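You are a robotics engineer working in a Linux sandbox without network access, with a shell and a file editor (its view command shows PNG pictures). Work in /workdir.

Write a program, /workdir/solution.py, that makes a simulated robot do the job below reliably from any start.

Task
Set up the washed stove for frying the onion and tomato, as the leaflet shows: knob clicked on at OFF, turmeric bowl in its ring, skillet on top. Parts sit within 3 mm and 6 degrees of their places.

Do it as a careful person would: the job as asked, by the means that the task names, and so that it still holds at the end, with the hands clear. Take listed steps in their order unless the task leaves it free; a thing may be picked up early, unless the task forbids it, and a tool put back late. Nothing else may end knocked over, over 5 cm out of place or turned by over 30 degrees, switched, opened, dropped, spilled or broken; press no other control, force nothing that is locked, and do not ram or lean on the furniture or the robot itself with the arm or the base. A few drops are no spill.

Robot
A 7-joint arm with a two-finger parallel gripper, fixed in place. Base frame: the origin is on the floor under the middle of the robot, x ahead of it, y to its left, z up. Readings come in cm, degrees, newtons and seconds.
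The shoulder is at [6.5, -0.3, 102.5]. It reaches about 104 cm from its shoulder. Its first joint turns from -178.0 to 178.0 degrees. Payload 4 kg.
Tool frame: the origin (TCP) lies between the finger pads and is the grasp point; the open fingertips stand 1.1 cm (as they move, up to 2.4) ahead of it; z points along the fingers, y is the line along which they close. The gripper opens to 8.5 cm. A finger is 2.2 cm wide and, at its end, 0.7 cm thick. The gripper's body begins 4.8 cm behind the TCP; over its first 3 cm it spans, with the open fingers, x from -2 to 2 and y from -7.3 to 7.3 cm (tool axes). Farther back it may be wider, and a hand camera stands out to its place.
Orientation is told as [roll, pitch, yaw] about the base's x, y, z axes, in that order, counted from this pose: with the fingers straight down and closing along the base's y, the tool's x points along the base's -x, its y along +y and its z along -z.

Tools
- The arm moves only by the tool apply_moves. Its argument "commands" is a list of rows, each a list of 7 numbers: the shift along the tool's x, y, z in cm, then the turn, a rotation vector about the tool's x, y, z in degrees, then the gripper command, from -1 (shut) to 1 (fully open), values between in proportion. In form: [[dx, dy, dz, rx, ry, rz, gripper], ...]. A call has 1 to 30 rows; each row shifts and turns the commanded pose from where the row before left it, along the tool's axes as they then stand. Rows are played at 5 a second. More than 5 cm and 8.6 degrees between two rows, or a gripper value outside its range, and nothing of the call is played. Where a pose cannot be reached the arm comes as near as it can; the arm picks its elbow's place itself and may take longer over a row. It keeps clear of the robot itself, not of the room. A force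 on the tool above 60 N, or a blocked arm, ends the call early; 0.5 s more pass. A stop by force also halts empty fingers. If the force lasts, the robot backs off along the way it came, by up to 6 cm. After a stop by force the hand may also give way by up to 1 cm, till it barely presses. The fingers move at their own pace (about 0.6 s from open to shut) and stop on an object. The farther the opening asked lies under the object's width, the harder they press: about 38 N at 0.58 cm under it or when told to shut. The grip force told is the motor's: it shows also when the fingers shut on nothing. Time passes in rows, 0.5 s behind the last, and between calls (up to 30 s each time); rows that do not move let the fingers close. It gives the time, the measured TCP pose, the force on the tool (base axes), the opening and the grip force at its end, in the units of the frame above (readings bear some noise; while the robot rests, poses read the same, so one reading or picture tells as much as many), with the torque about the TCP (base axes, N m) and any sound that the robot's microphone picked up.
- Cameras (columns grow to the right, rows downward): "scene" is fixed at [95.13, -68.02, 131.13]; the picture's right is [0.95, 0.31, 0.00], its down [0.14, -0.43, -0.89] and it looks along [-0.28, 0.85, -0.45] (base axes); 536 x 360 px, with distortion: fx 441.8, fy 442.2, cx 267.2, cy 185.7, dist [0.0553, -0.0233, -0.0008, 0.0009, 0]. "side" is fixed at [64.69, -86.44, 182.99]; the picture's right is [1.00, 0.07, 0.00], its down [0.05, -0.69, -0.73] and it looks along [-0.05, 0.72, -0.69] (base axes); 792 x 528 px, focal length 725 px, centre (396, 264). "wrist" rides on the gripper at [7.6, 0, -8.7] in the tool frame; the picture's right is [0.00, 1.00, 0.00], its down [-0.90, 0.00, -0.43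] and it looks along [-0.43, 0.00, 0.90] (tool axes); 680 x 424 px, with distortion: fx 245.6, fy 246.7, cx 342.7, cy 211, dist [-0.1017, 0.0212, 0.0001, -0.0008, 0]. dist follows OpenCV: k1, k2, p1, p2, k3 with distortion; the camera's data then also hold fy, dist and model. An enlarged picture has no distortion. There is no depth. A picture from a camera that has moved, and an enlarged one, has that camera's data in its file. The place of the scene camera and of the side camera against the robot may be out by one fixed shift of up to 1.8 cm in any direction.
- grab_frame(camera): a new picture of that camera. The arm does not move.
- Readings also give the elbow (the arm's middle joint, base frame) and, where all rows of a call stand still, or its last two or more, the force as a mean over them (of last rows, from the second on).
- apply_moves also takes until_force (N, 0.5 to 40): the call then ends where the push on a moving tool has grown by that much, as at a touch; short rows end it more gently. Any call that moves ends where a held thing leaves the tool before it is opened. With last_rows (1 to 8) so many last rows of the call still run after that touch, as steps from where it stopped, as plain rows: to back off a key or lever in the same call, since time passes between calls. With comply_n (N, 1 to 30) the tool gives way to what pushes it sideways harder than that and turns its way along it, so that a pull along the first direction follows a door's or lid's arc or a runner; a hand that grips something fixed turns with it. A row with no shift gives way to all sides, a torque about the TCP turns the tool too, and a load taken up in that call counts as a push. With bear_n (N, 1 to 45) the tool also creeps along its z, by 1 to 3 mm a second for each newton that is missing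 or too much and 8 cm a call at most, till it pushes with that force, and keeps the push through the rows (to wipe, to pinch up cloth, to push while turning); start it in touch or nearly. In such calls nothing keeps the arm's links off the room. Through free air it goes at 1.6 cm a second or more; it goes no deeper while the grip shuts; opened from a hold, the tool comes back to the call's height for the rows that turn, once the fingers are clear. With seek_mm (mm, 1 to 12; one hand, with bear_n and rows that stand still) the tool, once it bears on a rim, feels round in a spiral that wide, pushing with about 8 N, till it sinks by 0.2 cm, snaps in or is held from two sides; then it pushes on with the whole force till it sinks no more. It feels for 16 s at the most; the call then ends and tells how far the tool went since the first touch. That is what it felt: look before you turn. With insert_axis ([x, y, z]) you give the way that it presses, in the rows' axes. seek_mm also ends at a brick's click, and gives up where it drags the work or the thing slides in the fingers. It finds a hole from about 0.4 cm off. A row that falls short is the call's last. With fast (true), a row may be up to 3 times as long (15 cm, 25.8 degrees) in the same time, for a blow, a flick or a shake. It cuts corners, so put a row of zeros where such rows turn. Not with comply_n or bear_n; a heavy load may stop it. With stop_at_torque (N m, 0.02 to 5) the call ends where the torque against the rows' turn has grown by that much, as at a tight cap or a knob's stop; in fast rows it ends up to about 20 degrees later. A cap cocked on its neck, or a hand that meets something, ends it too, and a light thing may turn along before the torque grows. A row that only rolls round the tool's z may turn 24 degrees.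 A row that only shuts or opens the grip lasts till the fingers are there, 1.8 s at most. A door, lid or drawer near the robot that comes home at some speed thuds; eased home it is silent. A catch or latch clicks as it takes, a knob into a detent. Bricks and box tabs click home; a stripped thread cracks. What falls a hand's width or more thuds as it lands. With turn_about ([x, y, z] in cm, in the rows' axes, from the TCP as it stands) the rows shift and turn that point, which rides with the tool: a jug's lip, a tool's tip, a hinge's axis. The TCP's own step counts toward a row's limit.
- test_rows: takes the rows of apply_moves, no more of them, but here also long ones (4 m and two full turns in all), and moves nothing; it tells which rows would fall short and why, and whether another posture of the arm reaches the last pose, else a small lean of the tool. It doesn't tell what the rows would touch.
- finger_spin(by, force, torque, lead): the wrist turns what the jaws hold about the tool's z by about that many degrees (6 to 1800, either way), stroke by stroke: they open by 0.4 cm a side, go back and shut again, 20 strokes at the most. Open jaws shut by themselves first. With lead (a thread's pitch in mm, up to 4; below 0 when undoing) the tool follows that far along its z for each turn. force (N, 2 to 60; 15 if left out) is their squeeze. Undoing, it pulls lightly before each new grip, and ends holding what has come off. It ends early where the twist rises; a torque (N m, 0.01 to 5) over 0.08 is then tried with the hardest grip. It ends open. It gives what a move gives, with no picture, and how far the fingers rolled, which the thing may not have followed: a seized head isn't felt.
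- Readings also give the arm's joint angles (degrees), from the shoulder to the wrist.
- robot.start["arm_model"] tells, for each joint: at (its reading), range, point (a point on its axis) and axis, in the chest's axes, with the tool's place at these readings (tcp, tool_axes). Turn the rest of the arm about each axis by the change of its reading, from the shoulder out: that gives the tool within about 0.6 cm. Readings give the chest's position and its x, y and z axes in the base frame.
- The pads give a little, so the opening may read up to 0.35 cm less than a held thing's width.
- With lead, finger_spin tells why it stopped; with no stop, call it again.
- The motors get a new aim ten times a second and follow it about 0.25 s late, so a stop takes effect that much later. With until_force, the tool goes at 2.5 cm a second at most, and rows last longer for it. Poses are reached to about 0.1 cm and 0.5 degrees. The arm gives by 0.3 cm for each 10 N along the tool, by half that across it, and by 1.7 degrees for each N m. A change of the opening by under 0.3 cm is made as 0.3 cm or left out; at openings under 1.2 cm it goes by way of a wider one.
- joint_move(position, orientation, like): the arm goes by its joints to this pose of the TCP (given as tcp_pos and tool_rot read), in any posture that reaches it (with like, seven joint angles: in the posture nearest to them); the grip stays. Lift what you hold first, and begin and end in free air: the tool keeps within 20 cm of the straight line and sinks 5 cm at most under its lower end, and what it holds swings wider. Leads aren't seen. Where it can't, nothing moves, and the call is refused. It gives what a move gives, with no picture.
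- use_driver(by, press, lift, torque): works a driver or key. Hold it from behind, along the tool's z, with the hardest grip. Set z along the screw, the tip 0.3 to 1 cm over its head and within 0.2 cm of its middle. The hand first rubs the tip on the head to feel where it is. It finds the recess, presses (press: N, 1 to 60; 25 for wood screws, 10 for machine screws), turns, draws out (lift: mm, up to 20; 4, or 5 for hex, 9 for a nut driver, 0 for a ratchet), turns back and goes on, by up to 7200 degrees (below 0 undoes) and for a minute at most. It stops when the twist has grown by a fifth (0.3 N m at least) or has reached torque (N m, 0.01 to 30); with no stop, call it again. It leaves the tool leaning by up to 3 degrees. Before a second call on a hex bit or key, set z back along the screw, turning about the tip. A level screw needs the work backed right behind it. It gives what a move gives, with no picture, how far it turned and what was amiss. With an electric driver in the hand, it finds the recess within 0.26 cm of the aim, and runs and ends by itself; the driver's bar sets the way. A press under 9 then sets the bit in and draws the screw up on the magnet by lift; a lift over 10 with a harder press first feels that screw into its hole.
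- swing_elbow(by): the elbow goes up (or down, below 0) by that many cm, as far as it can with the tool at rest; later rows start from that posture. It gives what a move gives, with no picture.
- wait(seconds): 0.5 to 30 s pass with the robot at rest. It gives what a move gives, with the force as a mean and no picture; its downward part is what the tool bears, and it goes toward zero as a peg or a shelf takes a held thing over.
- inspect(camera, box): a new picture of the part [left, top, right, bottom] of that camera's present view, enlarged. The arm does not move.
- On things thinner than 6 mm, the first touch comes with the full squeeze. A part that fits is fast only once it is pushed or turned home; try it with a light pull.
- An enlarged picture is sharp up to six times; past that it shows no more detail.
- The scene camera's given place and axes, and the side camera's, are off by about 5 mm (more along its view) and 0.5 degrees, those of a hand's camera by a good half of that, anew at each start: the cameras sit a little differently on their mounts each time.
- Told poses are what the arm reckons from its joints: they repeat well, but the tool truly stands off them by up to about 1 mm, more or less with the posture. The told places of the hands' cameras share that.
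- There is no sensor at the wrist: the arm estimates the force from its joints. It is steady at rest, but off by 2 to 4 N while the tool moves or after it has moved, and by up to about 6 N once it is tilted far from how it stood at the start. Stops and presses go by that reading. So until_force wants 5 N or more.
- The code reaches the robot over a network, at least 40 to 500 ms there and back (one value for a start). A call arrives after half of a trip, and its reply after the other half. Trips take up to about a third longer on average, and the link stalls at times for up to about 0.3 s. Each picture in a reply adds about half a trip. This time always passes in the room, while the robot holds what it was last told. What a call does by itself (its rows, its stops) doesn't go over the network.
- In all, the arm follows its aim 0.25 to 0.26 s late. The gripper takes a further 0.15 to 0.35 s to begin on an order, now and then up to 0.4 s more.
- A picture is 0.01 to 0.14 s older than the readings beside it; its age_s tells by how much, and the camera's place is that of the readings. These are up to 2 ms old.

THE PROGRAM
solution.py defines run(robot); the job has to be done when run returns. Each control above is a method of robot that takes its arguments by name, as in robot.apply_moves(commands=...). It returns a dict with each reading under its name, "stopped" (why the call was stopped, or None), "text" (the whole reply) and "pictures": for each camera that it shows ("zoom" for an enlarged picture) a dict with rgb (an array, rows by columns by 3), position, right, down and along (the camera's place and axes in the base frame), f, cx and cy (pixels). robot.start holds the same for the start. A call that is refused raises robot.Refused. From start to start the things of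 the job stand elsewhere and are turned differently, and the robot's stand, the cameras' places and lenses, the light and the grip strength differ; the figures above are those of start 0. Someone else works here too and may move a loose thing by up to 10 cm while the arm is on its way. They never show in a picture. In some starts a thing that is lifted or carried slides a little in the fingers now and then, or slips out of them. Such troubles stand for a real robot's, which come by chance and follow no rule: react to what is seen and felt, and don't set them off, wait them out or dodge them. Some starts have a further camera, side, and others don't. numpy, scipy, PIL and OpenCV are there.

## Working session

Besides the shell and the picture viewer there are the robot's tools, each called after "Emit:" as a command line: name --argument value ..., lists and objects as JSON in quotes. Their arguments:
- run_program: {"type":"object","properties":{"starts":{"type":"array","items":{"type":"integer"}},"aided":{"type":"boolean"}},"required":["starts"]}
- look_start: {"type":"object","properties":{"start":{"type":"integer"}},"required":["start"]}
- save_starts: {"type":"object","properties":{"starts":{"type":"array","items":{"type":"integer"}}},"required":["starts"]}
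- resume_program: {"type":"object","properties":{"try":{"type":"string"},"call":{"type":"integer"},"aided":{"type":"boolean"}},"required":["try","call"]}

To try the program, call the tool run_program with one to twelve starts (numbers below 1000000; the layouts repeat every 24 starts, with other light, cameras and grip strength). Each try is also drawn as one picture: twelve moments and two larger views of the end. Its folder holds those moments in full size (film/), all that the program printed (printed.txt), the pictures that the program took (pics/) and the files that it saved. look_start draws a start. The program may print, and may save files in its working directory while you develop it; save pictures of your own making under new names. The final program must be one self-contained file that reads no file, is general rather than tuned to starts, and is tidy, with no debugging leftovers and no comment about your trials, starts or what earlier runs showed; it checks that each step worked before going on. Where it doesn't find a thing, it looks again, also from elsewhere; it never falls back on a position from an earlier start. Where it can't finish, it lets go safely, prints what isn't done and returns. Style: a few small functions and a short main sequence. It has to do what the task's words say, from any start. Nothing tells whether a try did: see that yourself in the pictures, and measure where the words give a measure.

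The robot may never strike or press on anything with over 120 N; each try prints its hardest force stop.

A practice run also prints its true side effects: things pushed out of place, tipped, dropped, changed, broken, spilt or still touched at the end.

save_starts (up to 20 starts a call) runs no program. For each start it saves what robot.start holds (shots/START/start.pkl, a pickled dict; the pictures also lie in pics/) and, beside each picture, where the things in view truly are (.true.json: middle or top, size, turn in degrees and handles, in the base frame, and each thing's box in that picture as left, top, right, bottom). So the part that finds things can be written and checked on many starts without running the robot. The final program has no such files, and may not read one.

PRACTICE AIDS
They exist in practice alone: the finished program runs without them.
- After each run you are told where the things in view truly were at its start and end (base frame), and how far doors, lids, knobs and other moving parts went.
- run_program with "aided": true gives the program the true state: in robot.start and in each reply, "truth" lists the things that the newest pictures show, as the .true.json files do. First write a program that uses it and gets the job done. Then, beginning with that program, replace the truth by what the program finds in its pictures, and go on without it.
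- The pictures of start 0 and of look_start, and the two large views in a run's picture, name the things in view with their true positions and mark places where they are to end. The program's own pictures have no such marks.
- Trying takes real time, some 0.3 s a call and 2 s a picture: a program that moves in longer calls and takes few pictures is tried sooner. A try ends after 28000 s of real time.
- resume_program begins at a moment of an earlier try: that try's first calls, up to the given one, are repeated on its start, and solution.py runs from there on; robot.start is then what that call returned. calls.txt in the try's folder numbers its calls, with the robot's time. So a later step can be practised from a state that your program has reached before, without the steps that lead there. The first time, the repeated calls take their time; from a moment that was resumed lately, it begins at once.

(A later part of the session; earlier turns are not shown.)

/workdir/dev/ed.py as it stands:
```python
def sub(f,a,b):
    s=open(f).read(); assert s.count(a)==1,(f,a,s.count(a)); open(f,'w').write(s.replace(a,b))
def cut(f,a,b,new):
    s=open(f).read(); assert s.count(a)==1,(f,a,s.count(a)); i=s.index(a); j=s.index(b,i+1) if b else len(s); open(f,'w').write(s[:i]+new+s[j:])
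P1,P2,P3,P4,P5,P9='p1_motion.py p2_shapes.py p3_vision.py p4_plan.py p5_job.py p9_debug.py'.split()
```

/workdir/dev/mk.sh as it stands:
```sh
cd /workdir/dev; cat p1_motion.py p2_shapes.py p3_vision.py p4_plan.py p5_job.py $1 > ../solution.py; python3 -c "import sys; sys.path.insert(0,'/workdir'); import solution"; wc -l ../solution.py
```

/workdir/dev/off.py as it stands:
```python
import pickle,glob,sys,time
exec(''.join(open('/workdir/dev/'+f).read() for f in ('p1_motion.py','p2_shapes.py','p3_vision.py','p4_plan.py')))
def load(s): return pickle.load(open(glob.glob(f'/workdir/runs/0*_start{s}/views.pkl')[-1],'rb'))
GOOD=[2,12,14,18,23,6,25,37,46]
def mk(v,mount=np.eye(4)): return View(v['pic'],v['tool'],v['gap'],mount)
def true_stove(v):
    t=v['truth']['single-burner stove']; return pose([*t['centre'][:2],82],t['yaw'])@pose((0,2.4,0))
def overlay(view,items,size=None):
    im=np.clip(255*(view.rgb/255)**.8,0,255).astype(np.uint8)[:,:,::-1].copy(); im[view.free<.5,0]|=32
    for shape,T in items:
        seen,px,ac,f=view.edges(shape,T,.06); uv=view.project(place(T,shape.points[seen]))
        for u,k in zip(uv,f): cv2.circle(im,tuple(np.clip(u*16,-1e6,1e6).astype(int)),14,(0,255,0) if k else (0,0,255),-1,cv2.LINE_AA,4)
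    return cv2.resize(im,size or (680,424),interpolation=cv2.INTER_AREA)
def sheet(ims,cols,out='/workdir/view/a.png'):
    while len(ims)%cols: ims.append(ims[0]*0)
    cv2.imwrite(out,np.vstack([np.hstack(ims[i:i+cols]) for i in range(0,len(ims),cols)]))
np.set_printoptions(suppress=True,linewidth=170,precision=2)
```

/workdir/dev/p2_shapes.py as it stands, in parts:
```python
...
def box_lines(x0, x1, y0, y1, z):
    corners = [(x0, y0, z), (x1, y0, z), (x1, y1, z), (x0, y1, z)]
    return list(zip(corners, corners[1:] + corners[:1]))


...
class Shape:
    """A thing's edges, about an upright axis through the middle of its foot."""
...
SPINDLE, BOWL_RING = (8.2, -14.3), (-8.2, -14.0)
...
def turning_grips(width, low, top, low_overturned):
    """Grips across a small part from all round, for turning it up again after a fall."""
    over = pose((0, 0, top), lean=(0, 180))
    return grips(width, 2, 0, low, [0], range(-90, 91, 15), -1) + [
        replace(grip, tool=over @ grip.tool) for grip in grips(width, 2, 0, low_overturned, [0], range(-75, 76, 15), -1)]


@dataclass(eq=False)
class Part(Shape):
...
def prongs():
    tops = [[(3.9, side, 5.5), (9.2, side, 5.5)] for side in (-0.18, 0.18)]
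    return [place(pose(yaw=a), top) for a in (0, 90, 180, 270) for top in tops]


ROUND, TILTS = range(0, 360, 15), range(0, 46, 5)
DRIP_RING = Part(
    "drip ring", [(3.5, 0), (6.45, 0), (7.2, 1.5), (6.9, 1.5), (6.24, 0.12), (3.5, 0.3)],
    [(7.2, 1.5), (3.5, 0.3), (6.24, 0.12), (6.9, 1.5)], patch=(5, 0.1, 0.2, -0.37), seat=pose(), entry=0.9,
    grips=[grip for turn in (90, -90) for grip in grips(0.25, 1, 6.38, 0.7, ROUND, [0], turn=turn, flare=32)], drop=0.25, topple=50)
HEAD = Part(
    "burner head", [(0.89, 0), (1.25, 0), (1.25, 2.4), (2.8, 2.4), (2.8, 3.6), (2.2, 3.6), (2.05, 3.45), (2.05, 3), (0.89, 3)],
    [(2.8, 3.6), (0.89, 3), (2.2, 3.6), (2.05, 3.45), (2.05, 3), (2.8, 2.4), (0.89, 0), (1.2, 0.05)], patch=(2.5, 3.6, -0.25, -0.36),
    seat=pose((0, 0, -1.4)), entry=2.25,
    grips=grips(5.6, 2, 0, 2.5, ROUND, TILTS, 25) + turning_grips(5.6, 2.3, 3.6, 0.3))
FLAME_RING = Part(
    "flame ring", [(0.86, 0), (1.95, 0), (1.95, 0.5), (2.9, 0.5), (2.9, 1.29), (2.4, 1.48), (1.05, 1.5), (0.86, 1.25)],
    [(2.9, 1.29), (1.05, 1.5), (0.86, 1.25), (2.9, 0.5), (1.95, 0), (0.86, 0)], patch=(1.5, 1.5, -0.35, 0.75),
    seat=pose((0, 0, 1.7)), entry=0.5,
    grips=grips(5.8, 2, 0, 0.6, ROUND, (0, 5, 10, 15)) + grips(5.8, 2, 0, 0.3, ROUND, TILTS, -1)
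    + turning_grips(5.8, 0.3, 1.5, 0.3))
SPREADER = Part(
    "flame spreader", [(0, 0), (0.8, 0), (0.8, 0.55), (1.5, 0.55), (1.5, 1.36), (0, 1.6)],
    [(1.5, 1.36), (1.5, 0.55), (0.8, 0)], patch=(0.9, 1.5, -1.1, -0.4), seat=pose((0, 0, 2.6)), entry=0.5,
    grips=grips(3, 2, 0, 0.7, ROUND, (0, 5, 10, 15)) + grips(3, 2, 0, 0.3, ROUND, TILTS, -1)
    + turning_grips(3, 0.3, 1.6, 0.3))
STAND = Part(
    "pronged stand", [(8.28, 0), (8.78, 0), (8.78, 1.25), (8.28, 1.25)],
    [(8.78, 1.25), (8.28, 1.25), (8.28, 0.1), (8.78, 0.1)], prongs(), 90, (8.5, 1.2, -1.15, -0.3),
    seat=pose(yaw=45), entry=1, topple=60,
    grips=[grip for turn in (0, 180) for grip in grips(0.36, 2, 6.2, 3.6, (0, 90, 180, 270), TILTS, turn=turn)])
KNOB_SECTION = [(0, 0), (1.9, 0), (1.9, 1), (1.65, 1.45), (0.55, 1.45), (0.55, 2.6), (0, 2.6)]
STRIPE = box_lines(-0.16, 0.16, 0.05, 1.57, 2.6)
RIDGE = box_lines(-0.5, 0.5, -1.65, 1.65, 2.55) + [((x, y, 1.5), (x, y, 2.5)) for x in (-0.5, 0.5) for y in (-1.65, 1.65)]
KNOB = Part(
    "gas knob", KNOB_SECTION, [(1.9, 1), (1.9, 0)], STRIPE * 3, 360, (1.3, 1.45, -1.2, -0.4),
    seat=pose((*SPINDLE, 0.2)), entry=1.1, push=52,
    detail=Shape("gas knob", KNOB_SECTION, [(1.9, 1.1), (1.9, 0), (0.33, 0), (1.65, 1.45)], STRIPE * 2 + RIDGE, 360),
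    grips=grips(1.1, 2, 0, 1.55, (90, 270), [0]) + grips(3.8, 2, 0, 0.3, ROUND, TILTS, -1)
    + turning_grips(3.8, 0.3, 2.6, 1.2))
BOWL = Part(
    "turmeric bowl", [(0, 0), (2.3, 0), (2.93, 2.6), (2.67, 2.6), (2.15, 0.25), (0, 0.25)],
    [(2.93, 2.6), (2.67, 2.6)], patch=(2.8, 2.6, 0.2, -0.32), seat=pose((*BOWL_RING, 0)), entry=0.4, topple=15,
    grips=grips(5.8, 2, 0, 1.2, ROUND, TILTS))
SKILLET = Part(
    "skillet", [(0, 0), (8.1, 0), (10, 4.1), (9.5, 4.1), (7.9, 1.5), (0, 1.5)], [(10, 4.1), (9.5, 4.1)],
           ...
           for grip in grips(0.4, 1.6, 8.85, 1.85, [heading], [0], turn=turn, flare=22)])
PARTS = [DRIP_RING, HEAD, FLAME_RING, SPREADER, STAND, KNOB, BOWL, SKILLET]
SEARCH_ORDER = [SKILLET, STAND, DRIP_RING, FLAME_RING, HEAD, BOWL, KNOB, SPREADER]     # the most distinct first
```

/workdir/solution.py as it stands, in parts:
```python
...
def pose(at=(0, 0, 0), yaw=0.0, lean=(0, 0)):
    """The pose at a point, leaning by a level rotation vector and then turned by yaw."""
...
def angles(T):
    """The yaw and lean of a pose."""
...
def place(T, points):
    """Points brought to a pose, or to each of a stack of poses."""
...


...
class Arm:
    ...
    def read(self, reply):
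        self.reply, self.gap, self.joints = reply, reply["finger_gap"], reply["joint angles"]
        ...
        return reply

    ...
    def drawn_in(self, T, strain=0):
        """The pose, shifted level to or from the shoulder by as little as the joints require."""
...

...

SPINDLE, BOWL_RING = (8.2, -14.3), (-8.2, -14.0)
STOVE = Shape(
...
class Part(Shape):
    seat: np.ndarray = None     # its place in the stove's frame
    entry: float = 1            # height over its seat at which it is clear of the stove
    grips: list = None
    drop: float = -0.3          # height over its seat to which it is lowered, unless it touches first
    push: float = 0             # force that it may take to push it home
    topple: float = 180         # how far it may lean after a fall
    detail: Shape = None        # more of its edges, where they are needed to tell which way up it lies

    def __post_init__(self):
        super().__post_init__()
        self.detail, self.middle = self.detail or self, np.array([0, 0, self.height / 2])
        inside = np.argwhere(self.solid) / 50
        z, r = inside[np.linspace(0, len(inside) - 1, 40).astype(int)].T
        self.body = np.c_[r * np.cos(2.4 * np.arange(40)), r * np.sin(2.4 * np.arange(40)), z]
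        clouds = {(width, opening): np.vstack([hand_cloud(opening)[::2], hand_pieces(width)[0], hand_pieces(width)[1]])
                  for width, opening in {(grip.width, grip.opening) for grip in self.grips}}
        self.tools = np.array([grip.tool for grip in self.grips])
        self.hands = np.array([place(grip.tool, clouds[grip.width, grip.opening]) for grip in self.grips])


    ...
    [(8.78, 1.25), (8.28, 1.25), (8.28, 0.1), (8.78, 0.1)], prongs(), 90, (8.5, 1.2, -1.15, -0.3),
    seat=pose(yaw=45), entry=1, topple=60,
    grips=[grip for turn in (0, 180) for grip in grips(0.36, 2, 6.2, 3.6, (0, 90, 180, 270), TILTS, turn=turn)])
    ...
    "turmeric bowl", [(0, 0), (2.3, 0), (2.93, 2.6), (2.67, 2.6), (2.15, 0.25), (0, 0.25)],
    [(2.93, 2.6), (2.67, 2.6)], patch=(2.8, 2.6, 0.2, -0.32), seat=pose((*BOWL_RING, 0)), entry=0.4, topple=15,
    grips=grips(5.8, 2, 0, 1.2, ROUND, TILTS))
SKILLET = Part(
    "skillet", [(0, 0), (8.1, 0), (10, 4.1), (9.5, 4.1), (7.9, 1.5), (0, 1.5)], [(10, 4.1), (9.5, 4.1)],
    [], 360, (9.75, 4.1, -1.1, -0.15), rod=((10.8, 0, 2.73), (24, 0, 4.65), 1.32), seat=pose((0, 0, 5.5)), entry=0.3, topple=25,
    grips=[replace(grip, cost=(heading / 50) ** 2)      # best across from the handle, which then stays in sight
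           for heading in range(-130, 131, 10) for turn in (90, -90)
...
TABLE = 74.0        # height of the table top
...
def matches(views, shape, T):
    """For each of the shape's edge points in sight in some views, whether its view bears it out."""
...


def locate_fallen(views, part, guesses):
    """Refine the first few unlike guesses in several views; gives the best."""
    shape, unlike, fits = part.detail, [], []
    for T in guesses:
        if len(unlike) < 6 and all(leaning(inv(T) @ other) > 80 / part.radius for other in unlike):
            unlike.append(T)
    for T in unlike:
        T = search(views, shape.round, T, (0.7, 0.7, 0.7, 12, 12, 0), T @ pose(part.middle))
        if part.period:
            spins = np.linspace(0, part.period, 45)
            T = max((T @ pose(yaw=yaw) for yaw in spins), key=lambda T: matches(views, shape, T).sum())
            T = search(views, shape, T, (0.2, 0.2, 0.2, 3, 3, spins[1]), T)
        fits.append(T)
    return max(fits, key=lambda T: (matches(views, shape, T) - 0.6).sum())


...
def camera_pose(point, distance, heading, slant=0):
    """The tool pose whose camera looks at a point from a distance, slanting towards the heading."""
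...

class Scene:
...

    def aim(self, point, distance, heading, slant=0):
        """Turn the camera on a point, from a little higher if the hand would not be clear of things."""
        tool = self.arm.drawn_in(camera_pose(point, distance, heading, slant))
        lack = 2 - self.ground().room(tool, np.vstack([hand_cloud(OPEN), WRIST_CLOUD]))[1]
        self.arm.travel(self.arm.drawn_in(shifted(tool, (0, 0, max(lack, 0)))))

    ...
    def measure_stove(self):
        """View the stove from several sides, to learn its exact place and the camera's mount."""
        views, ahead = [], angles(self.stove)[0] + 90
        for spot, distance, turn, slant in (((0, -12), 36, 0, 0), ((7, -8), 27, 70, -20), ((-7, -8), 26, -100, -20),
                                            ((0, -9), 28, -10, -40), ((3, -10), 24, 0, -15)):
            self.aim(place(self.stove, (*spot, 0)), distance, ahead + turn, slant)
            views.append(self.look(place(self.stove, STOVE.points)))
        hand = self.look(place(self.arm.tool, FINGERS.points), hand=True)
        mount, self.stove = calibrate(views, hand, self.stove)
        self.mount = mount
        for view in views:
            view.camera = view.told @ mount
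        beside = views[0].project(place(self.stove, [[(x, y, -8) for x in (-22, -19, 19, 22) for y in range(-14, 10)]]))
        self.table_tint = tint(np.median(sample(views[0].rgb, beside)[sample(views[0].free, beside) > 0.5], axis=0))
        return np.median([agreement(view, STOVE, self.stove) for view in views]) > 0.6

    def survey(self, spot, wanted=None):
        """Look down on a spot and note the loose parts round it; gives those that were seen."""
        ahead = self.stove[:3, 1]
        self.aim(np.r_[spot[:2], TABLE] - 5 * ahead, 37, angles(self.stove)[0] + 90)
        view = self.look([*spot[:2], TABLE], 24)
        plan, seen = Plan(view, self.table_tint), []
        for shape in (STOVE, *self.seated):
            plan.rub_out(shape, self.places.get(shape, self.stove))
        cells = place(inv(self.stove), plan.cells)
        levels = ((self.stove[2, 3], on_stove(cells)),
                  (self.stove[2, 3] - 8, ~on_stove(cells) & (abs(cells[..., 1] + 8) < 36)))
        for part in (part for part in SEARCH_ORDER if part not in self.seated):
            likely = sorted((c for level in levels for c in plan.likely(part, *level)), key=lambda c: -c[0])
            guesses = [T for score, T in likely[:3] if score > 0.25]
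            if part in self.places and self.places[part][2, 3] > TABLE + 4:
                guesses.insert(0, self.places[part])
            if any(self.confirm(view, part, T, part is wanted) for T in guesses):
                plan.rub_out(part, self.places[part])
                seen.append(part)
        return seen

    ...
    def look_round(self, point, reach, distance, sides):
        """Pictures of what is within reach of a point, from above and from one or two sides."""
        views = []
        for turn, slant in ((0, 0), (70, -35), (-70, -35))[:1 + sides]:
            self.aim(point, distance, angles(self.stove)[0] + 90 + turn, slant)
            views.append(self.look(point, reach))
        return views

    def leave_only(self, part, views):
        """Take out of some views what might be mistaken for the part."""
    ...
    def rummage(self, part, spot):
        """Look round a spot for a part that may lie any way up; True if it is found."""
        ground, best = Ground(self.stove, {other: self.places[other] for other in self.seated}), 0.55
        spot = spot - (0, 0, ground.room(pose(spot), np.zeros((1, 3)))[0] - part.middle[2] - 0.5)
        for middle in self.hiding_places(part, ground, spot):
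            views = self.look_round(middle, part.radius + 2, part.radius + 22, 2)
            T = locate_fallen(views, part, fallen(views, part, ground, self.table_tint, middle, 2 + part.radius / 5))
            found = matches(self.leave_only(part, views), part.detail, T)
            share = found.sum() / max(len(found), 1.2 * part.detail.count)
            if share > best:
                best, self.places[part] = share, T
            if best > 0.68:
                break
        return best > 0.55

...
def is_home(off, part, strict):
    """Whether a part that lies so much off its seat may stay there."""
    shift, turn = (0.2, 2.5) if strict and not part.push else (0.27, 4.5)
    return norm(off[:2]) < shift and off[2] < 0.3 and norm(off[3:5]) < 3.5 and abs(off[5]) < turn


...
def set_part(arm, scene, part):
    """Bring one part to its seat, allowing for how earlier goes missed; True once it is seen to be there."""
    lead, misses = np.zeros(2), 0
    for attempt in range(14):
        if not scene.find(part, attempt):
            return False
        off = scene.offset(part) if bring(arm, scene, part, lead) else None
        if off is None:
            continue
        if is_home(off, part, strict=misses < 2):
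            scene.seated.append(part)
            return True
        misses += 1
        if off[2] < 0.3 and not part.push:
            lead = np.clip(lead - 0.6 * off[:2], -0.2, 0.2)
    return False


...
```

```bash
cd /workdir/dev; cat > e100.py <<'EOF'
from ed import *
sub(P5,'''            found = matches(self.leave_only(part, views), part.detail, T)
            share = found.sum() / max(len(found), 1.2 * part.detail.count)
''','''            plain = borne_out(views, part.detail, T)
            share = max(borne_out(self.leave_only(part, views), part.detail, T), plain - 0.15)
''')
sub(P3,'''def locate_fallen(views, part, guesses):''','''def borne_out(views, shape, T):
    """The share of the shape's edge points that several views bear out."""
    found = matches(views, shape, T)
    return found.sum() / max(len(found), 1.2 * shape.count)


def locate_fallen(views, part, guesses):''')
sub(P2,"SPINDLE, BOWL_RING = (8.2, -14.3), (-8.2, -14.0)","SPINDLE, BOWL_RING = (8.2, -14.3), (-8.2, -13.95)")
sub(P2,'''    topple: float = 180         # how far it may lean after a fall
''','''    guided: bool = True         # its seat centres it
    topple: float = 180         # how far it may lean after a fall
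''')
sub(P2,"seat=pose(yaw=45), entry=1, topple=60,","seat=pose(yaw=45), entry=1, guided=False, topple=60,")
sub(P2,"seat=pose((*BOWL_RING, 0)), entry=0.4, topple=15,\n    grips=","seat=pose((*BOWL_RING, 0)), entry=0.4,\n    guided=False, topple=15, grips=")
sub(P2,"seat=pose((0, 0, 5.5)), entry=0.3, topple=25,\n","\n    seat=pose((0, 0, 5.5)), entry=0.3, guided=False, topple=25,\n")
sub(P2,"1.32), \n","1.32),\n")
sub(P5,"if strict and not part.push else","if strict and not part.guided else")
sub(P5,"if off[2] < 0.3 and not part.push:","if off[2] < 0.3 and not part.guided:")
EOF
python3 e100.py; sh mk.sh p9_debug.py; cat p9_debug.py; cat sm.py; awk 'length>120' ../solution.py | wc -l; awk 'length>125' ../solution.py; python3 -m pyflakes ../solution.py
```

```text
1360 ../solution.py


# ======== development logging
import pickle, time
np.set_printoptions(suppress=True, linewidth=170, precision=2)
LOG = []; JOINTS = []; TRUTH = {}; VIEWS = []; CTX = ['']
def _tp(shape):
    n = {'skillet': 'onion skillet', 'stove': 'single-burner stove'}.get(shape.name, shape.name)
    if n not in TRUTH: return None
    t = TRUTH[n]; T = pose([*t['centre'][:2], t['foot_top_z'][0]], t['yaw'])
    if n == 'onion skillet': T = T @ pose((-7.25, 0, 0))
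    if n == 'pronged stand': T = T @ pose(yaw=45)
    if n == 'single-burner stove': T = T @ pose((0, 2.4, 8))
    return T
def _err(shape, T):
    R = _tp(shape)
    if R is None or T is None: return ''
    n = {'skillet': 'onion skillet', 'stove': 'single-burner stove'}.get(shape.name, shape.name)
    return f"err {(T - R)[:3, 3]} yaw {wrap(angles(T)[0] - angles(R)[0], shape.period) if shape.period else 0:.1f} truetilt {TRUTH[n]['tilt']}"
def log(*a): LOG.append(__import__('re').sub(r' +', ' ', ' '.join(map(str, a)).replace('array', '').replace('np.float64', '').replace('[ ', '[')))
class Spy:
    def __init__(s, r): s.r = r; s.start = r.start; s.Refused = r.Refused; s.n = 0; s.t = 0
    def __getattr__(s, k):
        def f(**kw):
            o = getattr(s.r, k)(**kw); s.n += 1; s.t = o.get('time_s', s.t)
            for t in o.get('truth') or []: TRUTH[t['name']] = t
            snd = o.get('heard')
            st = str(o.get('stopped') or '').replace('stopped in ', '').replace('the force on the tool changed by as much as was asked', 'touch').split(';')[0]
            if 'out of reach' in o['text']: st += ' SHORT ' + o['text'].split('as far as the arm can')[1][:80]
            if st or snd: log(f'    #{s.n} {st[:90]} F={o.get("ft_force")}', snd or '')
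            if 'joint angles' in o:
                j = np.array(o['joint angles'])
                if (abs(j) > [168, 120, 165, 141, 165, 113, 165]).any(): log(f'    #{s.n} JOINTS', j)
                JOINTS.append((s.n, j))
            return o
        return f
_look = Scene.look
def look(self, *a, **k):
    v = _look(self, *a, **k); v.i = len(VIEWS)
    VIEWS.append(dict(name=CTX[0], pic=v.lens, tool=v.tool, gap=self.arm.gap, truth=dict(TRUTH), mount=self.mount, stove=self.stove, n=self.arm.robot.n, fits=[], places={p.name: T for p, T in self.places.items()}, seated=[p.name for p in self.seated]))
    return v
Scene.look = look
_fit = fit; _locate = locate; DEPTH = [0]
def fit(view, shape, T, *a, **k):
    r = _fit(view, shape, T, *a, **k)
    if VIEWS and not DEPTH[0]: VIEWS[-1]['fits'].append((shape.name, T, r, agreement(view, shape, r)))
    return r
def locate(view, shape, T, *a, **k):
    DEPTH[0] = 1; r = _locate(view, shape, T, *a, **k); DEPTH[0] = 0
    VIEWS[view.i]['fits'].append((shape.name, T, r, agreement(view, shape, r)))
    return r
def _last(): f = max(VIEWS[-1]['fits'] or [(0, 0, np.eye(4), 0)], key=lambda f: f[3]); return f"v{len(VIEWS) - 1} q={f[3]:.2f}/{len(VIEWS[-1]['fits'])}", f[2]
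def wrapm(cls, name, after):
    old = getattr(cls, name) if cls else globals()[name]
    def new(*a, **k):
        prev = CTX[0]; CTX[0] = name + ':' + ''.join(x.name for x in a if isinstance(x, Shape))
        r = old(*a, **k); after(r, *a, **k); CTX[0] = prev
        return r
    if cls: setattr(cls, name, new)
    else: globals()[name] = new
wrapm(Scene, 'find_stove', lambda r, s: log('stove', r, _err(STOVE, s.stove), 'mount', step_of(s.mount)))
wrapm(Scene, 'survey', lambda r, s, *a: log(f'  #{s.arm.robot.n} survey v{len(VIEWS) - 1}', [p.name.split()[-1][:4] + (f'!{norm((s.places[p] - _tp(p))[:3, 3]):.1f}' if _tp(p) is not None and norm((s.places[p] - _tp(p))[:3, 3]) > .5 else '') for p in r]))
wrapm(None, 'choose', lambda r, arm, g, p, S, T: log(p.name.upper(), f't={arm.robot.t:.0f}', r and f'final={r[2]} twist {arm.twist(T @ r[0].tool):.0f}>{arm.twist(r[1] @ r[0].tool):.0f} tilt {np.degrees(np.arccos(min(1, -r[0].tool[2, 2]))):.0f}'))
wrapm(None, 'pick', lambda r, arm, s, p, g: log(f'  #{arm.robot.n} pick', r is not None, _last()[0], f'gap {arm.gap:.2f}', _err(p, _last()[1]), 'vs plan', r is not None and step_of(r @ g.tool)))
wrapm(None, 'carry', lambda r, arm, *a: log(f'  #{arm.robot.n} carry', r, f'gap {arm.gap:.2f}', '' if r else (a[0].frame @ arm.tool @ a[2])[:3, 3]))
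wrapm(Scene, 'in_hand', lambda r, s, p, h: log(f'  #{s.arm.robot.n} hand', r is not None and (_last()[0], step_of(inv(h) @ r), _err(p, s.arm.tool @ r))))
wrapm(None, 'put', lambda r, arm, p, h, T, f: log(f'  #{arm.robot.n} put', r, step_of(inv(T) @ arm.tool @ h), 'F', arm.reply['ft_force']))
def _seat(r, s, p):
    t = _tp(p); S = _tp(STOVE)
    log(f'  #{s.arm.robot.n} seated', r is not None and bool(is_home(r, p, True)), _last()[0], step_of(inv(VIEWS[-2]['fits'][-1][2] @ p.seat) @ _last()[1]), 'stove', step_of(inv(s.stove) @ VIEWS[-2]['fits'][-1][2])[:3], '| true', t is not None and S is not None and (place(inv(S @ p.seat), t[:3, 3]), p.period and round(wrap(angles(t)[0] - angles(S @ p.seat)[0], p.period), 1)))
wrapm(Scene, 'offset', _seat)
def _sto(r, s, p, T):
    v = VIEWS[-1]; log(f'  #{s.arm.robot.n} see_stove v{len(VIEWS) - 1}', [f'{f[3]:.2f}' for f in v['fits']], step_of(inv(v['stove']) @ r), 'MOVED' if s.stove is not v['stove'] else '')
wrapm(Scene, 'see_stove', _sto)
def _lf(r, views, p, g):
    r = r, matches(views, p.detail, r).mean()
    VIEWS[-1]['fits'].append((p.name, r[0], r[0], r[1])); t = TRUTH.get(p.name)
    log(f'  rummage v{len(VIEWS) - 1} q={r[1]:.2f} lean {leaning(r[0]):.0f}', t and (t['tilt'], place(r[0], p.middle) - t['centre']))
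wrapm(None, 'locate_fallen', _lf)
wrapm(Scene, 'rummage', lambda r, s, p, *a: log('  found', r, r and f'lean {leaning(s.places[p]):.0f}'))
_jaws = Arm.jaws
def jaws(self, gap):
    _jaws(self, gap)
    if gap == 0: log(f'  #{self.robot.n} shut {self.gap:.2f}')
Arm.jaws = jaws
_run = run
for _n in ('feel_in', 'press'): wrapm(Arm, _n, lambda r, a, *x, _n=_n: log(f'  #{a.robot.n}', _n, a.reply['ft_force'], a.reply.get('the tool went since the first touch')))
def run(robot):
    for t in robot.start.get('truth') or []: TRUTH[t['name']] = t
    spy = Spy(robot)
    try: _run(spy)
    except BaseException:
        import traceback; log(traceback.format_exc()); print(traceback.format_exc()[-600:])
    finally:
        log('calls', spy.n, 'time', spy.t)
        open('log.txt', 'w').write('\n'.join(LOG) + '\n')
        for v in VIEWS: v['pic'] = dict(v['pic'], rgb=cv2.imencode('.png', v['pic']['rgb'])[1])
        pickle.dump(JOINTS, open('joints.pkl', 'wb'))
        pickle.dump(VIEWS, open('views.pkl', 'wb'))
import sys,glob,re
for a in sys.argv[1:]:
  for d in sorted(glob.glob(f'/workdir/runs/{a}*'),key=lambda d:int(d.split('start')[1])):
    L=open(d+'/log.txt').read().split('\n'); o=d.split('/')[-1]+': '
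    for l in L:
        if l.startswith('stove'): o+=l.split('truetilt')[0][6:]
        elif re.match(r'[A-Z]{3}',l) and 't=' in l: o+=' |'+l.split(' t=')[0].split()[-1][:4].lower().replace('ring',l[0].lower()+'ring')+('~' if 'final=False' in l else 'NONE' if 'None' in l else '')
        elif ' pick False' in l: o+=' PICKFAIL'
        elif ' carry False' in l: o+=' CARRYFAIL'+l.split()[0]
        elif ' hand False' in l: o+=' LOST'
        elif 'feel_in' in l: o+=' feel'
        elif 'thud' in l: o+=' THUD'
        elif 'SHORT' in l: o+=' SHORT'
        elif 'JOINTS' in l: o+=' J'
        elif 'Traceback' in l: o+=' CRASH'
        elif ' seated ' in l:
            m=re.search(r'true \(\(\[(.*?)\]',l); t=[float(x) for x in m.group(1).split(',')] if m else None
            e=[float(x) for x in re.search(r'\[(.*?)\]',l).group(1).split()]
            o+=(' ' if 'True' in l else ' NOT ')+f'{(e[0]**2+e[1]**2)**.5*100:.0f}'+(f'/{(t[0]**2+t[1]**2)**.5*100:.0f}' if t else '')
        elif l.startswith('calls'): o+=' || '+l
    print(re.sub(r'( J| SHORT)+',lambda m:m.group(1),o))
23
    grips=[grip for turn in (90, -90) for grip in grips(0.25, 1, 6.38, 0.7, ROUND, [0], turn=turn, flare=32)], drop=0.25, topple=50)
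    "burner head", [(0.89, 0), (1.25, 0), (1.25, 2.4), (2.8, 2.4), (2.8, 3.6), (2.2, 3.6), (2.05, 3.45), (2.05, 3), (0.89, 3)],
    [(2.8, 3.6), (0.89, 3), (2.2, 3.6), (2.05, 3.45), (2.05, 3), (2.8, 2.4), (0.89, 0), (1.2, 0.05)], patch=(2.5, 3.6, -0.25, -0.36),
    return f"err {(T - R)[:3, 3]} yaw {wrap(angles(T)[0] - angles(R)[0], shape.period) if shape.period else 0:.1f} truetilt {TRUTH[n]['tilt']}"
def log(*a): LOG.append(__import__('re').sub(r' +', ' ', ' '.join(map(str, a)).replace('array', '').replace('np.float64', '').replace('[ ', '[')))
            st = str(o.get('stopped') or '').replace('stopped in ', '').replace('the force on the tool changed by as much as was asked', 'touch').split(';')[0]
    VIEWS.append(dict(name=CTX[0], pic=v.lens, tool=v.tool, gap=self.arm.gap, truth=dict(TRUTH), mount=self.mount, stove=self.stove, n=self.arm.robot.n, fits=[], places={p.name: T for p, T in self.places.items()}, seated=[p.name for p in self.seated]))
def _last(): f = max(VIEWS[-1]['fits'] or [(0, 0, np.eye(4), 0)], key=lambda f: f[3]); return f"v{len(VIEWS) - 1} q={f[3]:.2f}/{len(VIEWS[-1]['fits'])}", f[2]
wrapm(Scene, 'survey', lambda r, s, *a: log(f'  #{s.arm.robot.n} survey v{len(VIEWS) - 1}', [p.name.split()[-1][:4] + (f'!{norm((s.places[p] - _tp(p))[:3, 3]):.1f}' if _tp(p) is not None and norm((s.places[p] - _tp(p))[:3, 3]) > .5 else '') for p in r]))
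wrapm(None, 'choose', lambda r, arm, g, p, S, T: log(p.name.upper(), f't={arm.robot.t:.0f}', r and f'final={r[2]} twist {arm.twist(T @ r[0].tool):.0f}>{arm.twist(r[1] @ r[0].tool):.0f} tilt {np.degrees(np.arccos(min(1, -r[0].tool[2, 2]))):.0f}'))
wrapm(None, 'pick', lambda r, arm, s, p, g: log(f'  #{arm.robot.n} pick', r is not None, _last()[0], f'gap {arm.gap:.2f}', _err(p, _last()[1]), 'vs plan', r is not None and step_of(r @ g.tool)))
wrapm(None, 'carry', lambda r, arm, *a: log(f'  #{arm.robot.n} carry', r, f'gap {arm.gap:.2f}', '' if r else (a[0].frame @ arm.tool @ a[2])[:3, 3]))
wrapm(Scene, 'in_hand', lambda r, s, p, h: log(f'  #{s.arm.robot.n} hand', r is not None and (_last()[0], step_of(inv(h) @ r), _err(p, s.arm.tool @ r))))
wrapm(None, 'put', lambda r, arm, p, h, T, f: log(f'  #{arm.robot.n} put', r, step_of(inv(T) @ arm.tool @ h), 'F', arm.reply['ft_force']))
    log(f'  #{s.arm.robot.n} seated', r is not None and bool(is_home(r, p, True)), _last()[0], step_of(inv(VIEWS[-2]['fits'][-1][2] @ p.seat) @ _last()[1]), 'stove', step_of(inv(s.stove) @ VIEWS[-2]['fits'][-1][2])[:3], '| true', t is not None and S is not None and (place(inv(S @ p.seat), t[:3, 3]), p.period and round(wrap(angles(t)[0] - angles(S @ p.seat)[0], p.period), 1)))
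    v = VIEWS[-1]; log(f'  #{s.arm.robot.n} see_stove v{len(VIEWS) - 1}', [f'{f[3]:.2f}' for f in v['fits']], step_of(inv(v['stove']) @ r), 'MOVED' if s.stove is not v['stove'] else '')
    log(f'  rummage v{len(VIEWS) - 1} q={r[1]:.2f} lean {leaning(r[0]):.0f}', t and (t['tilt'], place(r[0], p.middle) - t['centre']))
for _n in ('feel_in', 'press'): wrapm(Arm, _n, lambda r, a, *x, _n=_n: log(f'  #{a.robot.n}', _n, a.reply['ft_force'], a.reply.get('the tool went since the first touch')))
python3.13: No module named pyflakes
```

```bash
cd /workdir/dev; sh mk.sh; awk 'length>120 {print FILENAME": "FNR": "$0}' p[1-5]*.py; python3 - <<'EOF'
import ast,re
src=open('/workdir/solution.py').read()
tree=ast.parse(src)
names=set()
for n in ast.walk(tree):
    if isinstance(n,(ast.FunctionDef,ast.ClassDef)): names.add(n.name)
    if isinstance(n,ast.Name) and isinstance(n.ctx,ast.Store): names.add(n.id)
    if isinstance(n,ast.Attribute) and isinstance(n.ctx,ast.Store): names.add(n.attr)
    if isinstance(n,ast.arg): names.add(n.arg)
for n in sorted(names):
    if len(re.findall(r'\b'+n+r'\b',src))<2: print('unused',n)
EOF
```

```text
1261 ../solution.py
p1_motion.py: 47:     return np.asarray(points, float) @ np.swapaxes(T[..., :3, :3], -1, -2) + (T[:3, 3] if T.ndim == 2 else T[:, None, :3, 3])
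p2_shapes.py: 130:         replace(grip, tool=over @ grip.tool) for grip in grips(width, 2, 0, low_overturned, [0], range(-75, 76, 15), -1)]
p2_shapes.py: 165:     grips=[grip for turn in (90, -90) for grip in grips(0.25, 1, 6.38, 0.7, ROUND, [0], turn=turn, flare=32)], drop=0.25, topple=50)
p2_shapes.py: 167:     "burner head", [(0.89, 0), (1.25, 0), (1.25, 2.4), (2.8, 2.4), (2.8, 3.6), (2.2, 3.6), (2.05, 3.45), (2.05, 3), (0.89, 3)],
p2_shapes.py: 168:     [(2.8, 3.6), (0.89, 3), (2.2, 3.6), (2.05, 3.45), (2.05, 3), (2.8, 2.4), (0.89, 0), (1.2, 0.05)], patch=(2.5, 3.6, -0.25, -0.36),
p2_shapes.py: 189: RIDGE = box_lines(-0.5, 0.5, -1.65, 1.65, 2.55) + [((x, y, 1.5), (x, y, 2.5)) for x in (-0.5, 0.5) for y in (-1.65, 1.65)]
p5_job.py: 148:         """Look for a part where it was last seen, then from other places; one that may have toppled, from the side too."""
p5_job.py: 192:         self.aim(place(seat, (0, 0, part.height)), 18 + 1.4 * part.radius, angles(self.stove)[0] + 90, 3 * part.radius - 30)
```

```bash
cd /workdir/dev; cp p2_shapes.py p2_shapes.bak; python3 - <<'EOF'
import sys,pickle
sys.path.insert(0,'/workdir')
import solution as s
pickle.dump([(p.name,p.points,p.tools,p.hands,p.seat,p.entry,p.drop,p.push,p.guided,p.topple,p.patch,p.period,p.detail.points,[(g.cost,g.final,g.width,g.opening) for g in p.grips],p.cloud) for p in s.PARTS],open('/tmp/parts_before.pkl','wb'))
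EOF
cat > e101.py <<'EOF'
from ed import *
sub(P1,'''    return np.asarray(points, float) @ np.swapaxes(T[..., :3, :3], -1, -2) + (T[:3, 3] if T.ndim == 2 else T[:, None, :3, 3])
''','''    origin = T[:3, 3] if T.ndim == 2 else T[:, None, :3, 3]
    return np.asarray(points, float) @ np.swapaxes(T[..., :3, :3], -1, -2) + origin
''')
sub(P2,'''    over = pose((0, 0, top), lean=(0, 180))
    return grips(width, 2, 0, low, [0], range(-90, 91, 15), -1) + [
        replace(grip, tool=over @ grip.tool) for grip in grips(width, 2, 0, low_overturned, [0], range(-75, 76, 15), -1)]
''','''    over = pose((0, 0, top), lean=(0, 180))
    from_above = grips(width, 2, 0, low, [0], range(-90, 91, 15), -1)
    from_below = grips(width, 2, 0, low_overturned, [0], range(-75, 76, 15), -1)
    return from_above + [replace(grip, tool=over @ grip.tool) for grip in from_below]
''')
cut(P2,'ROUND, TILTS = range','PARTS = [DRIP_RING','''ROUND, TILTS = range(0, 360, 15), range(0, 46, 5)
DRIP_RING = Part(
    "drip ring",
    section=[(3.5, 0), (6.45, 0), (7.2, 1.5), (6.9, 1.5), (6.24, 0.12), (3.5, 0.3)],
    rings=[(7.2, 1.5), (3.5, 0.3), (6.24, 0.12), (6.9, 1.5)],
    patch=(5, 0.1, 0.2, -0.37), seat=pose(), entry=0.9, drop=0.25, topple=50,
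    grips=[grip for turn in (90, -90) for grip in grips(0.25, 1, 6.38, 0.7, ROUND, [0], turn=turn, flare=32)])
HEAD = Part(
    "burner head",
    section=[(0.89, 0), (1.25, 0), (1.25, 2.4), (2.8, 2.4), (2.8, 3.6), (2.2, 3.6), (2.05, 3.45), (2.05, 3), (0.89, 3)],
    rings=[(2.8, 3.6), (0.89, 3), (2.2, 3.6), (2.05, 3.45), (2.05, 3), (2.8, 2.4), (0.89, 0), (1.2, 0.05)],
    patch=(2.5, 3.6, -0.25, -0.36), seat=pose((0, 0, -1.4)), entry=2.25,
    grips=grips(5.6, 2, 0, 2.5, ROUND, TILTS, 25) + turning_grips(5.6, 2.3, 3.6, 0.3))
FLAME_RING = Part(
    "flame ring",
    section=[(0.86, 0), (1.95, 0), (1.95, 0.5), (2.9, 0.5), (2.9, 1.29), (2.4, 1.48), (1.05, 1.5), (0.86, 1.25)],
    rings=[(2.9, 1.29), (1.05, 1.5), (0.86, 1.25), (2.9, 0.5), (1.95, 0), (0.86, 0)],
    patch=(1.5, 1.5, -0.35, 0.75), seat=pose((0, 0, 1.7)), entry=0.5,
    grips=grips(5.8, 2, 0, 0.6, ROUND, (0, 5, 10, 15)) + grips(5.8, 2, 0, 0.3, ROUND, TILTS, -1)
    + turning_grips(5.8, 0.3, 1.5, 0.3))
SPREADER = Part(
    "flame spreader",
    section=[(0, 0), (0.8, 0), (0.8, 0.55), (1.5, 0.55), (1.5, 1.36), (0, 1.6)],
    rings=[(1.5, 1.36), (1.5, 0.55), (0.8, 0)],
    patch=(0.9, 1.5, -1.1, -0.4), seat=pose((0, 0, 2.6)), entry=0.5,
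    grips=grips(3, 2, 0, 0.7, ROUND, (0, 5, 10, 15)) + grips(3, 2, 0, 0.3, ROUND, TILTS, -1)
    + turning_grips(3, 0.3, 1.6, 0.3))
STAND = Part(
    "pronged stand",
    section=[(8.28, 0), (8.78, 0), (8.78, 1.25), (8.28, 1.25)],
    rings=[(8.78, 1.25), (8.28, 1.25), (8.28, 0.1), (8.78, 0.1)], lines=prongs(), period=90,
    patch=(8.5, 1.2, -1.15, -0.3), seat=pose(yaw=45), entry=1, guided=False, topple=60,
    grips=[grip for turn in (0, 180) for grip in grips(0.36, 2, 6.2, 3.6, (0, 90, 180, 270), TILTS, turn=turn)])
KNOB_SECTION = [(0, 0), (1.9, 0), (1.9, 1), (1.65, 1.45), (0.55, 1.45), (0.55, 2.6), (0, 2.6)]
STRIPE = box_lines(-0.16, 0.16, 0.05, 1.57, 2.6)
RIDGE = (box_lines(-0.5, 0.5, -1.65, 1.65, 2.55)
         + [((x, y, 1.5), (x, y, 2.5)) for x in (-0.5, 0.5) for y in (-1.65, 1.65)])
KNOB = Part(
    "gas knob",
    section=KNOB_SECTION,
    rings=[(1.9, 1), (1.9, 0)], lines=STRIPE * 3, period=360,
    patch=(1.3, 1.45, -1.2, -0.4), seat=pose((*SPINDLE, 0.2)), entry=1.1, push=52,
    detail=Shape("gas knob", KNOB_SECTION, [(1.9, 1.1), (1.9, 0), (0.33, 0), (1.65, 1.45)], STRIPE * 2 + RIDGE, 360),
    grips=grips(1.1, 2, 0, 1.55, (90, 270), [0]) + grips(3.8, 2, 0, 0.3, ROUND, TILTS, -1)
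    + turning_grips(3.8, 0.3, 2.6, 1.2))
BOWL = Part(
    "turmeric bowl",
    section=[(0, 0), (2.3, 0), (2.93, 2.6), (2.67, 2.6), (2.15, 0.25), (0, 0.25)],
    rings=[(2.93, 2.6), (2.67, 2.6)],
    patch=(2.8, 2.6, 0.2, -0.32), seat=pose((*BOWL_RING, 0)), entry=0.4, guided=False, topple=15,
    grips=grips(5.8, 2, 0, 1.2, ROUND, TILTS))
SKILLET = Part(
    "skillet",
    section=[(0, 0), (8.1, 0), (10, 4.1), (9.5, 4.1), (7.9, 1.5), (0, 1.5)],
    rings=[(10, 4.1), (9.5, 4.1)], rod=((10.8, 0, 2.73), (24, 0, 4.65), 1.32), period=360,
    patch=(9.75, 4.1, -1.1, -0.15), seat=pose((0, 0, 5.5)), entry=0.3, guided=False, topple=25,
    grips=[replace(grip, cost=(heading / 50) ** 2)      # best across from the handle, which then stays in sight
           for heading in range(-130, 131, 10) for turn in (90, -90)
           for grip in grips(0.4, 1.6, 8.85, 1.85, [heading], [0], turn=turn, flare=22)])
''')
sub(P5,'"""Look for a part where it was last seen, then from other places; one that may have toppled, from the side too."""',
 '"""Look for a part where it was last seen, then elsewhere; for one that may have toppled, from the side too."""')
sub(P5,'''        self.aim(place(seat, (0, 0, part.height)), 18 + 1.4 * part.radius, angles(self.stove)[0] + 90, 3 * part.radius - 30)
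''','''        self.aim(place(seat, (0, 0, part.height)), 18 + 1.4 * part.radius, slant=3 * part.radius - 30)
''')
sub(P5,'''    def aim(self, point, distance, heading, slant=0):
        """Turn the camera on a point, from a little higher if the hand would not be clear of things."""
        tool = self.arm.drawn_in(camera_pose(point, distance, heading, slant))
''','''    def aim(self, point, distance, turn=0, slant=0):
        """Point the camera at a point, turned against the stove; from higher if the hand would not be clear."""
        tool = self.arm.drawn_in(camera_pose(point, distance, angles(self.stove)[0] + 90 + turn, slant))
''')
sub(P5,"views, ahead = [], angles(self.stove)[0] + 90\n","views = []\n")
sub(P5,"distance, ahead + turn, slant)","distance, turn, slant)")
sub(P5,'''        ahead = self.stove[:3, 1]
        self.aim(np.r_[spot[:2], TABLE] - 5 * ahead, 37, angles(self.stove)[0] + 90)
''','''        self.aim(np.r_[spot[:2], TABLE] - 5 * self.stove[:3, 1], 37)
''')
sub(P5,"self.aim(point, distance, angles(self.stove)[0] + 90 + turn, slant)","self.aim(point, distance, turn, slant)")
EOF
python3 e101.py; sh mk.sh; awk 'length>120 {print FILENAME": "FNR": "$0}' p[1-5]*.py; grep -n "aim(" p[1-5]*.py; python3 - <<'EOF'
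import sys,pickle,numpy as np
sys.path.insert(0,'/workdir')
import solution as s
new=[(p.name,p.points,p.tools,p.hands,p.seat,p.entry,p.drop,p.push,p.guided,p.topple,p.patch,p.period,p.detail.points,[(g.cost,g.final,g.width,g.opening) for g in p.grips],p.cloud) for p in s.PARTS]
old=pickle.load(open('/tmp/parts_before.pkl','rb'))
print(all(np.array_equal(a,b) for x,y in zip(old,new) for a,b in zip(x,y)))
EOF
sh mk.sh p9_debug.py
```

```text
1275 ../solution.py
p5_job.py:36:    def aim(self, point, distance, turn=0, slant=0):
p5_job.py:60:            self.aim(place(self.stove, (*spot, 0)), distance, turn, slant)
p5_job.py:73:        self.aim(np.r_[spot[:2], TABLE] - 5 * self.stove[:3, 1], 37)
p5_job.py:108:            self.aim(point, distance, turn, slant)
p5_job.py:191:        self.aim(place(seat, (0, 0, part.height)), 18 + 1.4 * part.radius, slant=3 * part.radius - 30)
True
1374 ../solution.py
```

```bash
cd /workdir/runs; ls | tail -5; ls 026_start42 | head -20; ls 026_start42/pics | head -5; ls 026_start42/pics | wc -l; cat /workdir/dev/mv.py; cat /workdir/dev/st.py; df -h /workdir | tail -1
```

```text
026_start39
026_start41
026_start42
026_start43
026_start44
calls.txt
film
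film.png
joints.pkl
log.txt
pics
printed.txt
solution.py
views.pkl
000_scene.json
000_scene.png
000_side.json
000_side.png
000_wrist.json
220
from off import *
for a in sys.argv[1:]:
  for d in sorted(glob.glob(f'/workdir/runs/{a}')):
    V=pickle.load(open(d+'/views.pkl','rb')); last={}; o=[]; cur=''
    for i,v in enumerate(V):
        if ':' in v['name'] and v['name'].split(':')[1]: cur=v['name'].split(':')[1].replace('skillet','onion skillet')
        for n,t in v['truth'].items():
            q=np.array(t['centre'])
            if n in last and n!=cur and norm(q-last[n][0])>0.35: o.append(f"v{last[n][1]}-{i} #{v['n']} while {cur[-8:]}: {n} {q-last[n][0]}")
            if n not in last or t is not last[n][2]: last[n]=(q,i,t)
    print(d[-12:],*o,sep='\n  ')
import sys,glob,re,numpy as np
np.set_printoptions(suppress=True,linewidth=170,precision=2)
D={}
for a in sys.argv[1:]:
  for d in glob.glob(f'/workdir/runs/{a}*'):
    cur=None;put=None
    for l in open(d+'/log.txt'):
        if re.match(r'[A-Z]{3}',l) and 't=' in l: cur=l.split(' t=')[0]
        elif ' put ' in l: put=[float(x) for x in re.search(r'\[(.*?)\]',l)[1].split()]
        elif ' seated ' in l:
            e=[float(x) for x in re.search(r'\[(.*?)\]',l)[1].split()]; s=[float(x) for x in re.search(r'stove \[(.*?)\]',l)[1].split()]
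            m=re.search(r'true \(\(\[(.*?)\]',l); t=[float(x) for x in m[1].split(',')] if m else [np.nan]*3
            if np.hypot(*e[:2])<.5: D.setdefault(cur,[]).append(e+t[:2]+s[:2]+put[:2])
for k,r in D.items():
    r=np.array(r); m,s=np.nanmean(r,0),np.nanstd(r,0); print(f'{k[-8:]:8}',len(r),'est',m[:6],'sd',s[:6],'true',m[6:8],s[6:8],'stove',m[8:10],s[8:10],'put',m[10:],'sd(e-t)',np.nanstd(r[:,:2]-r[:,6:8],0))
/dev/vda        252G  7.0G   75G   9% /
```

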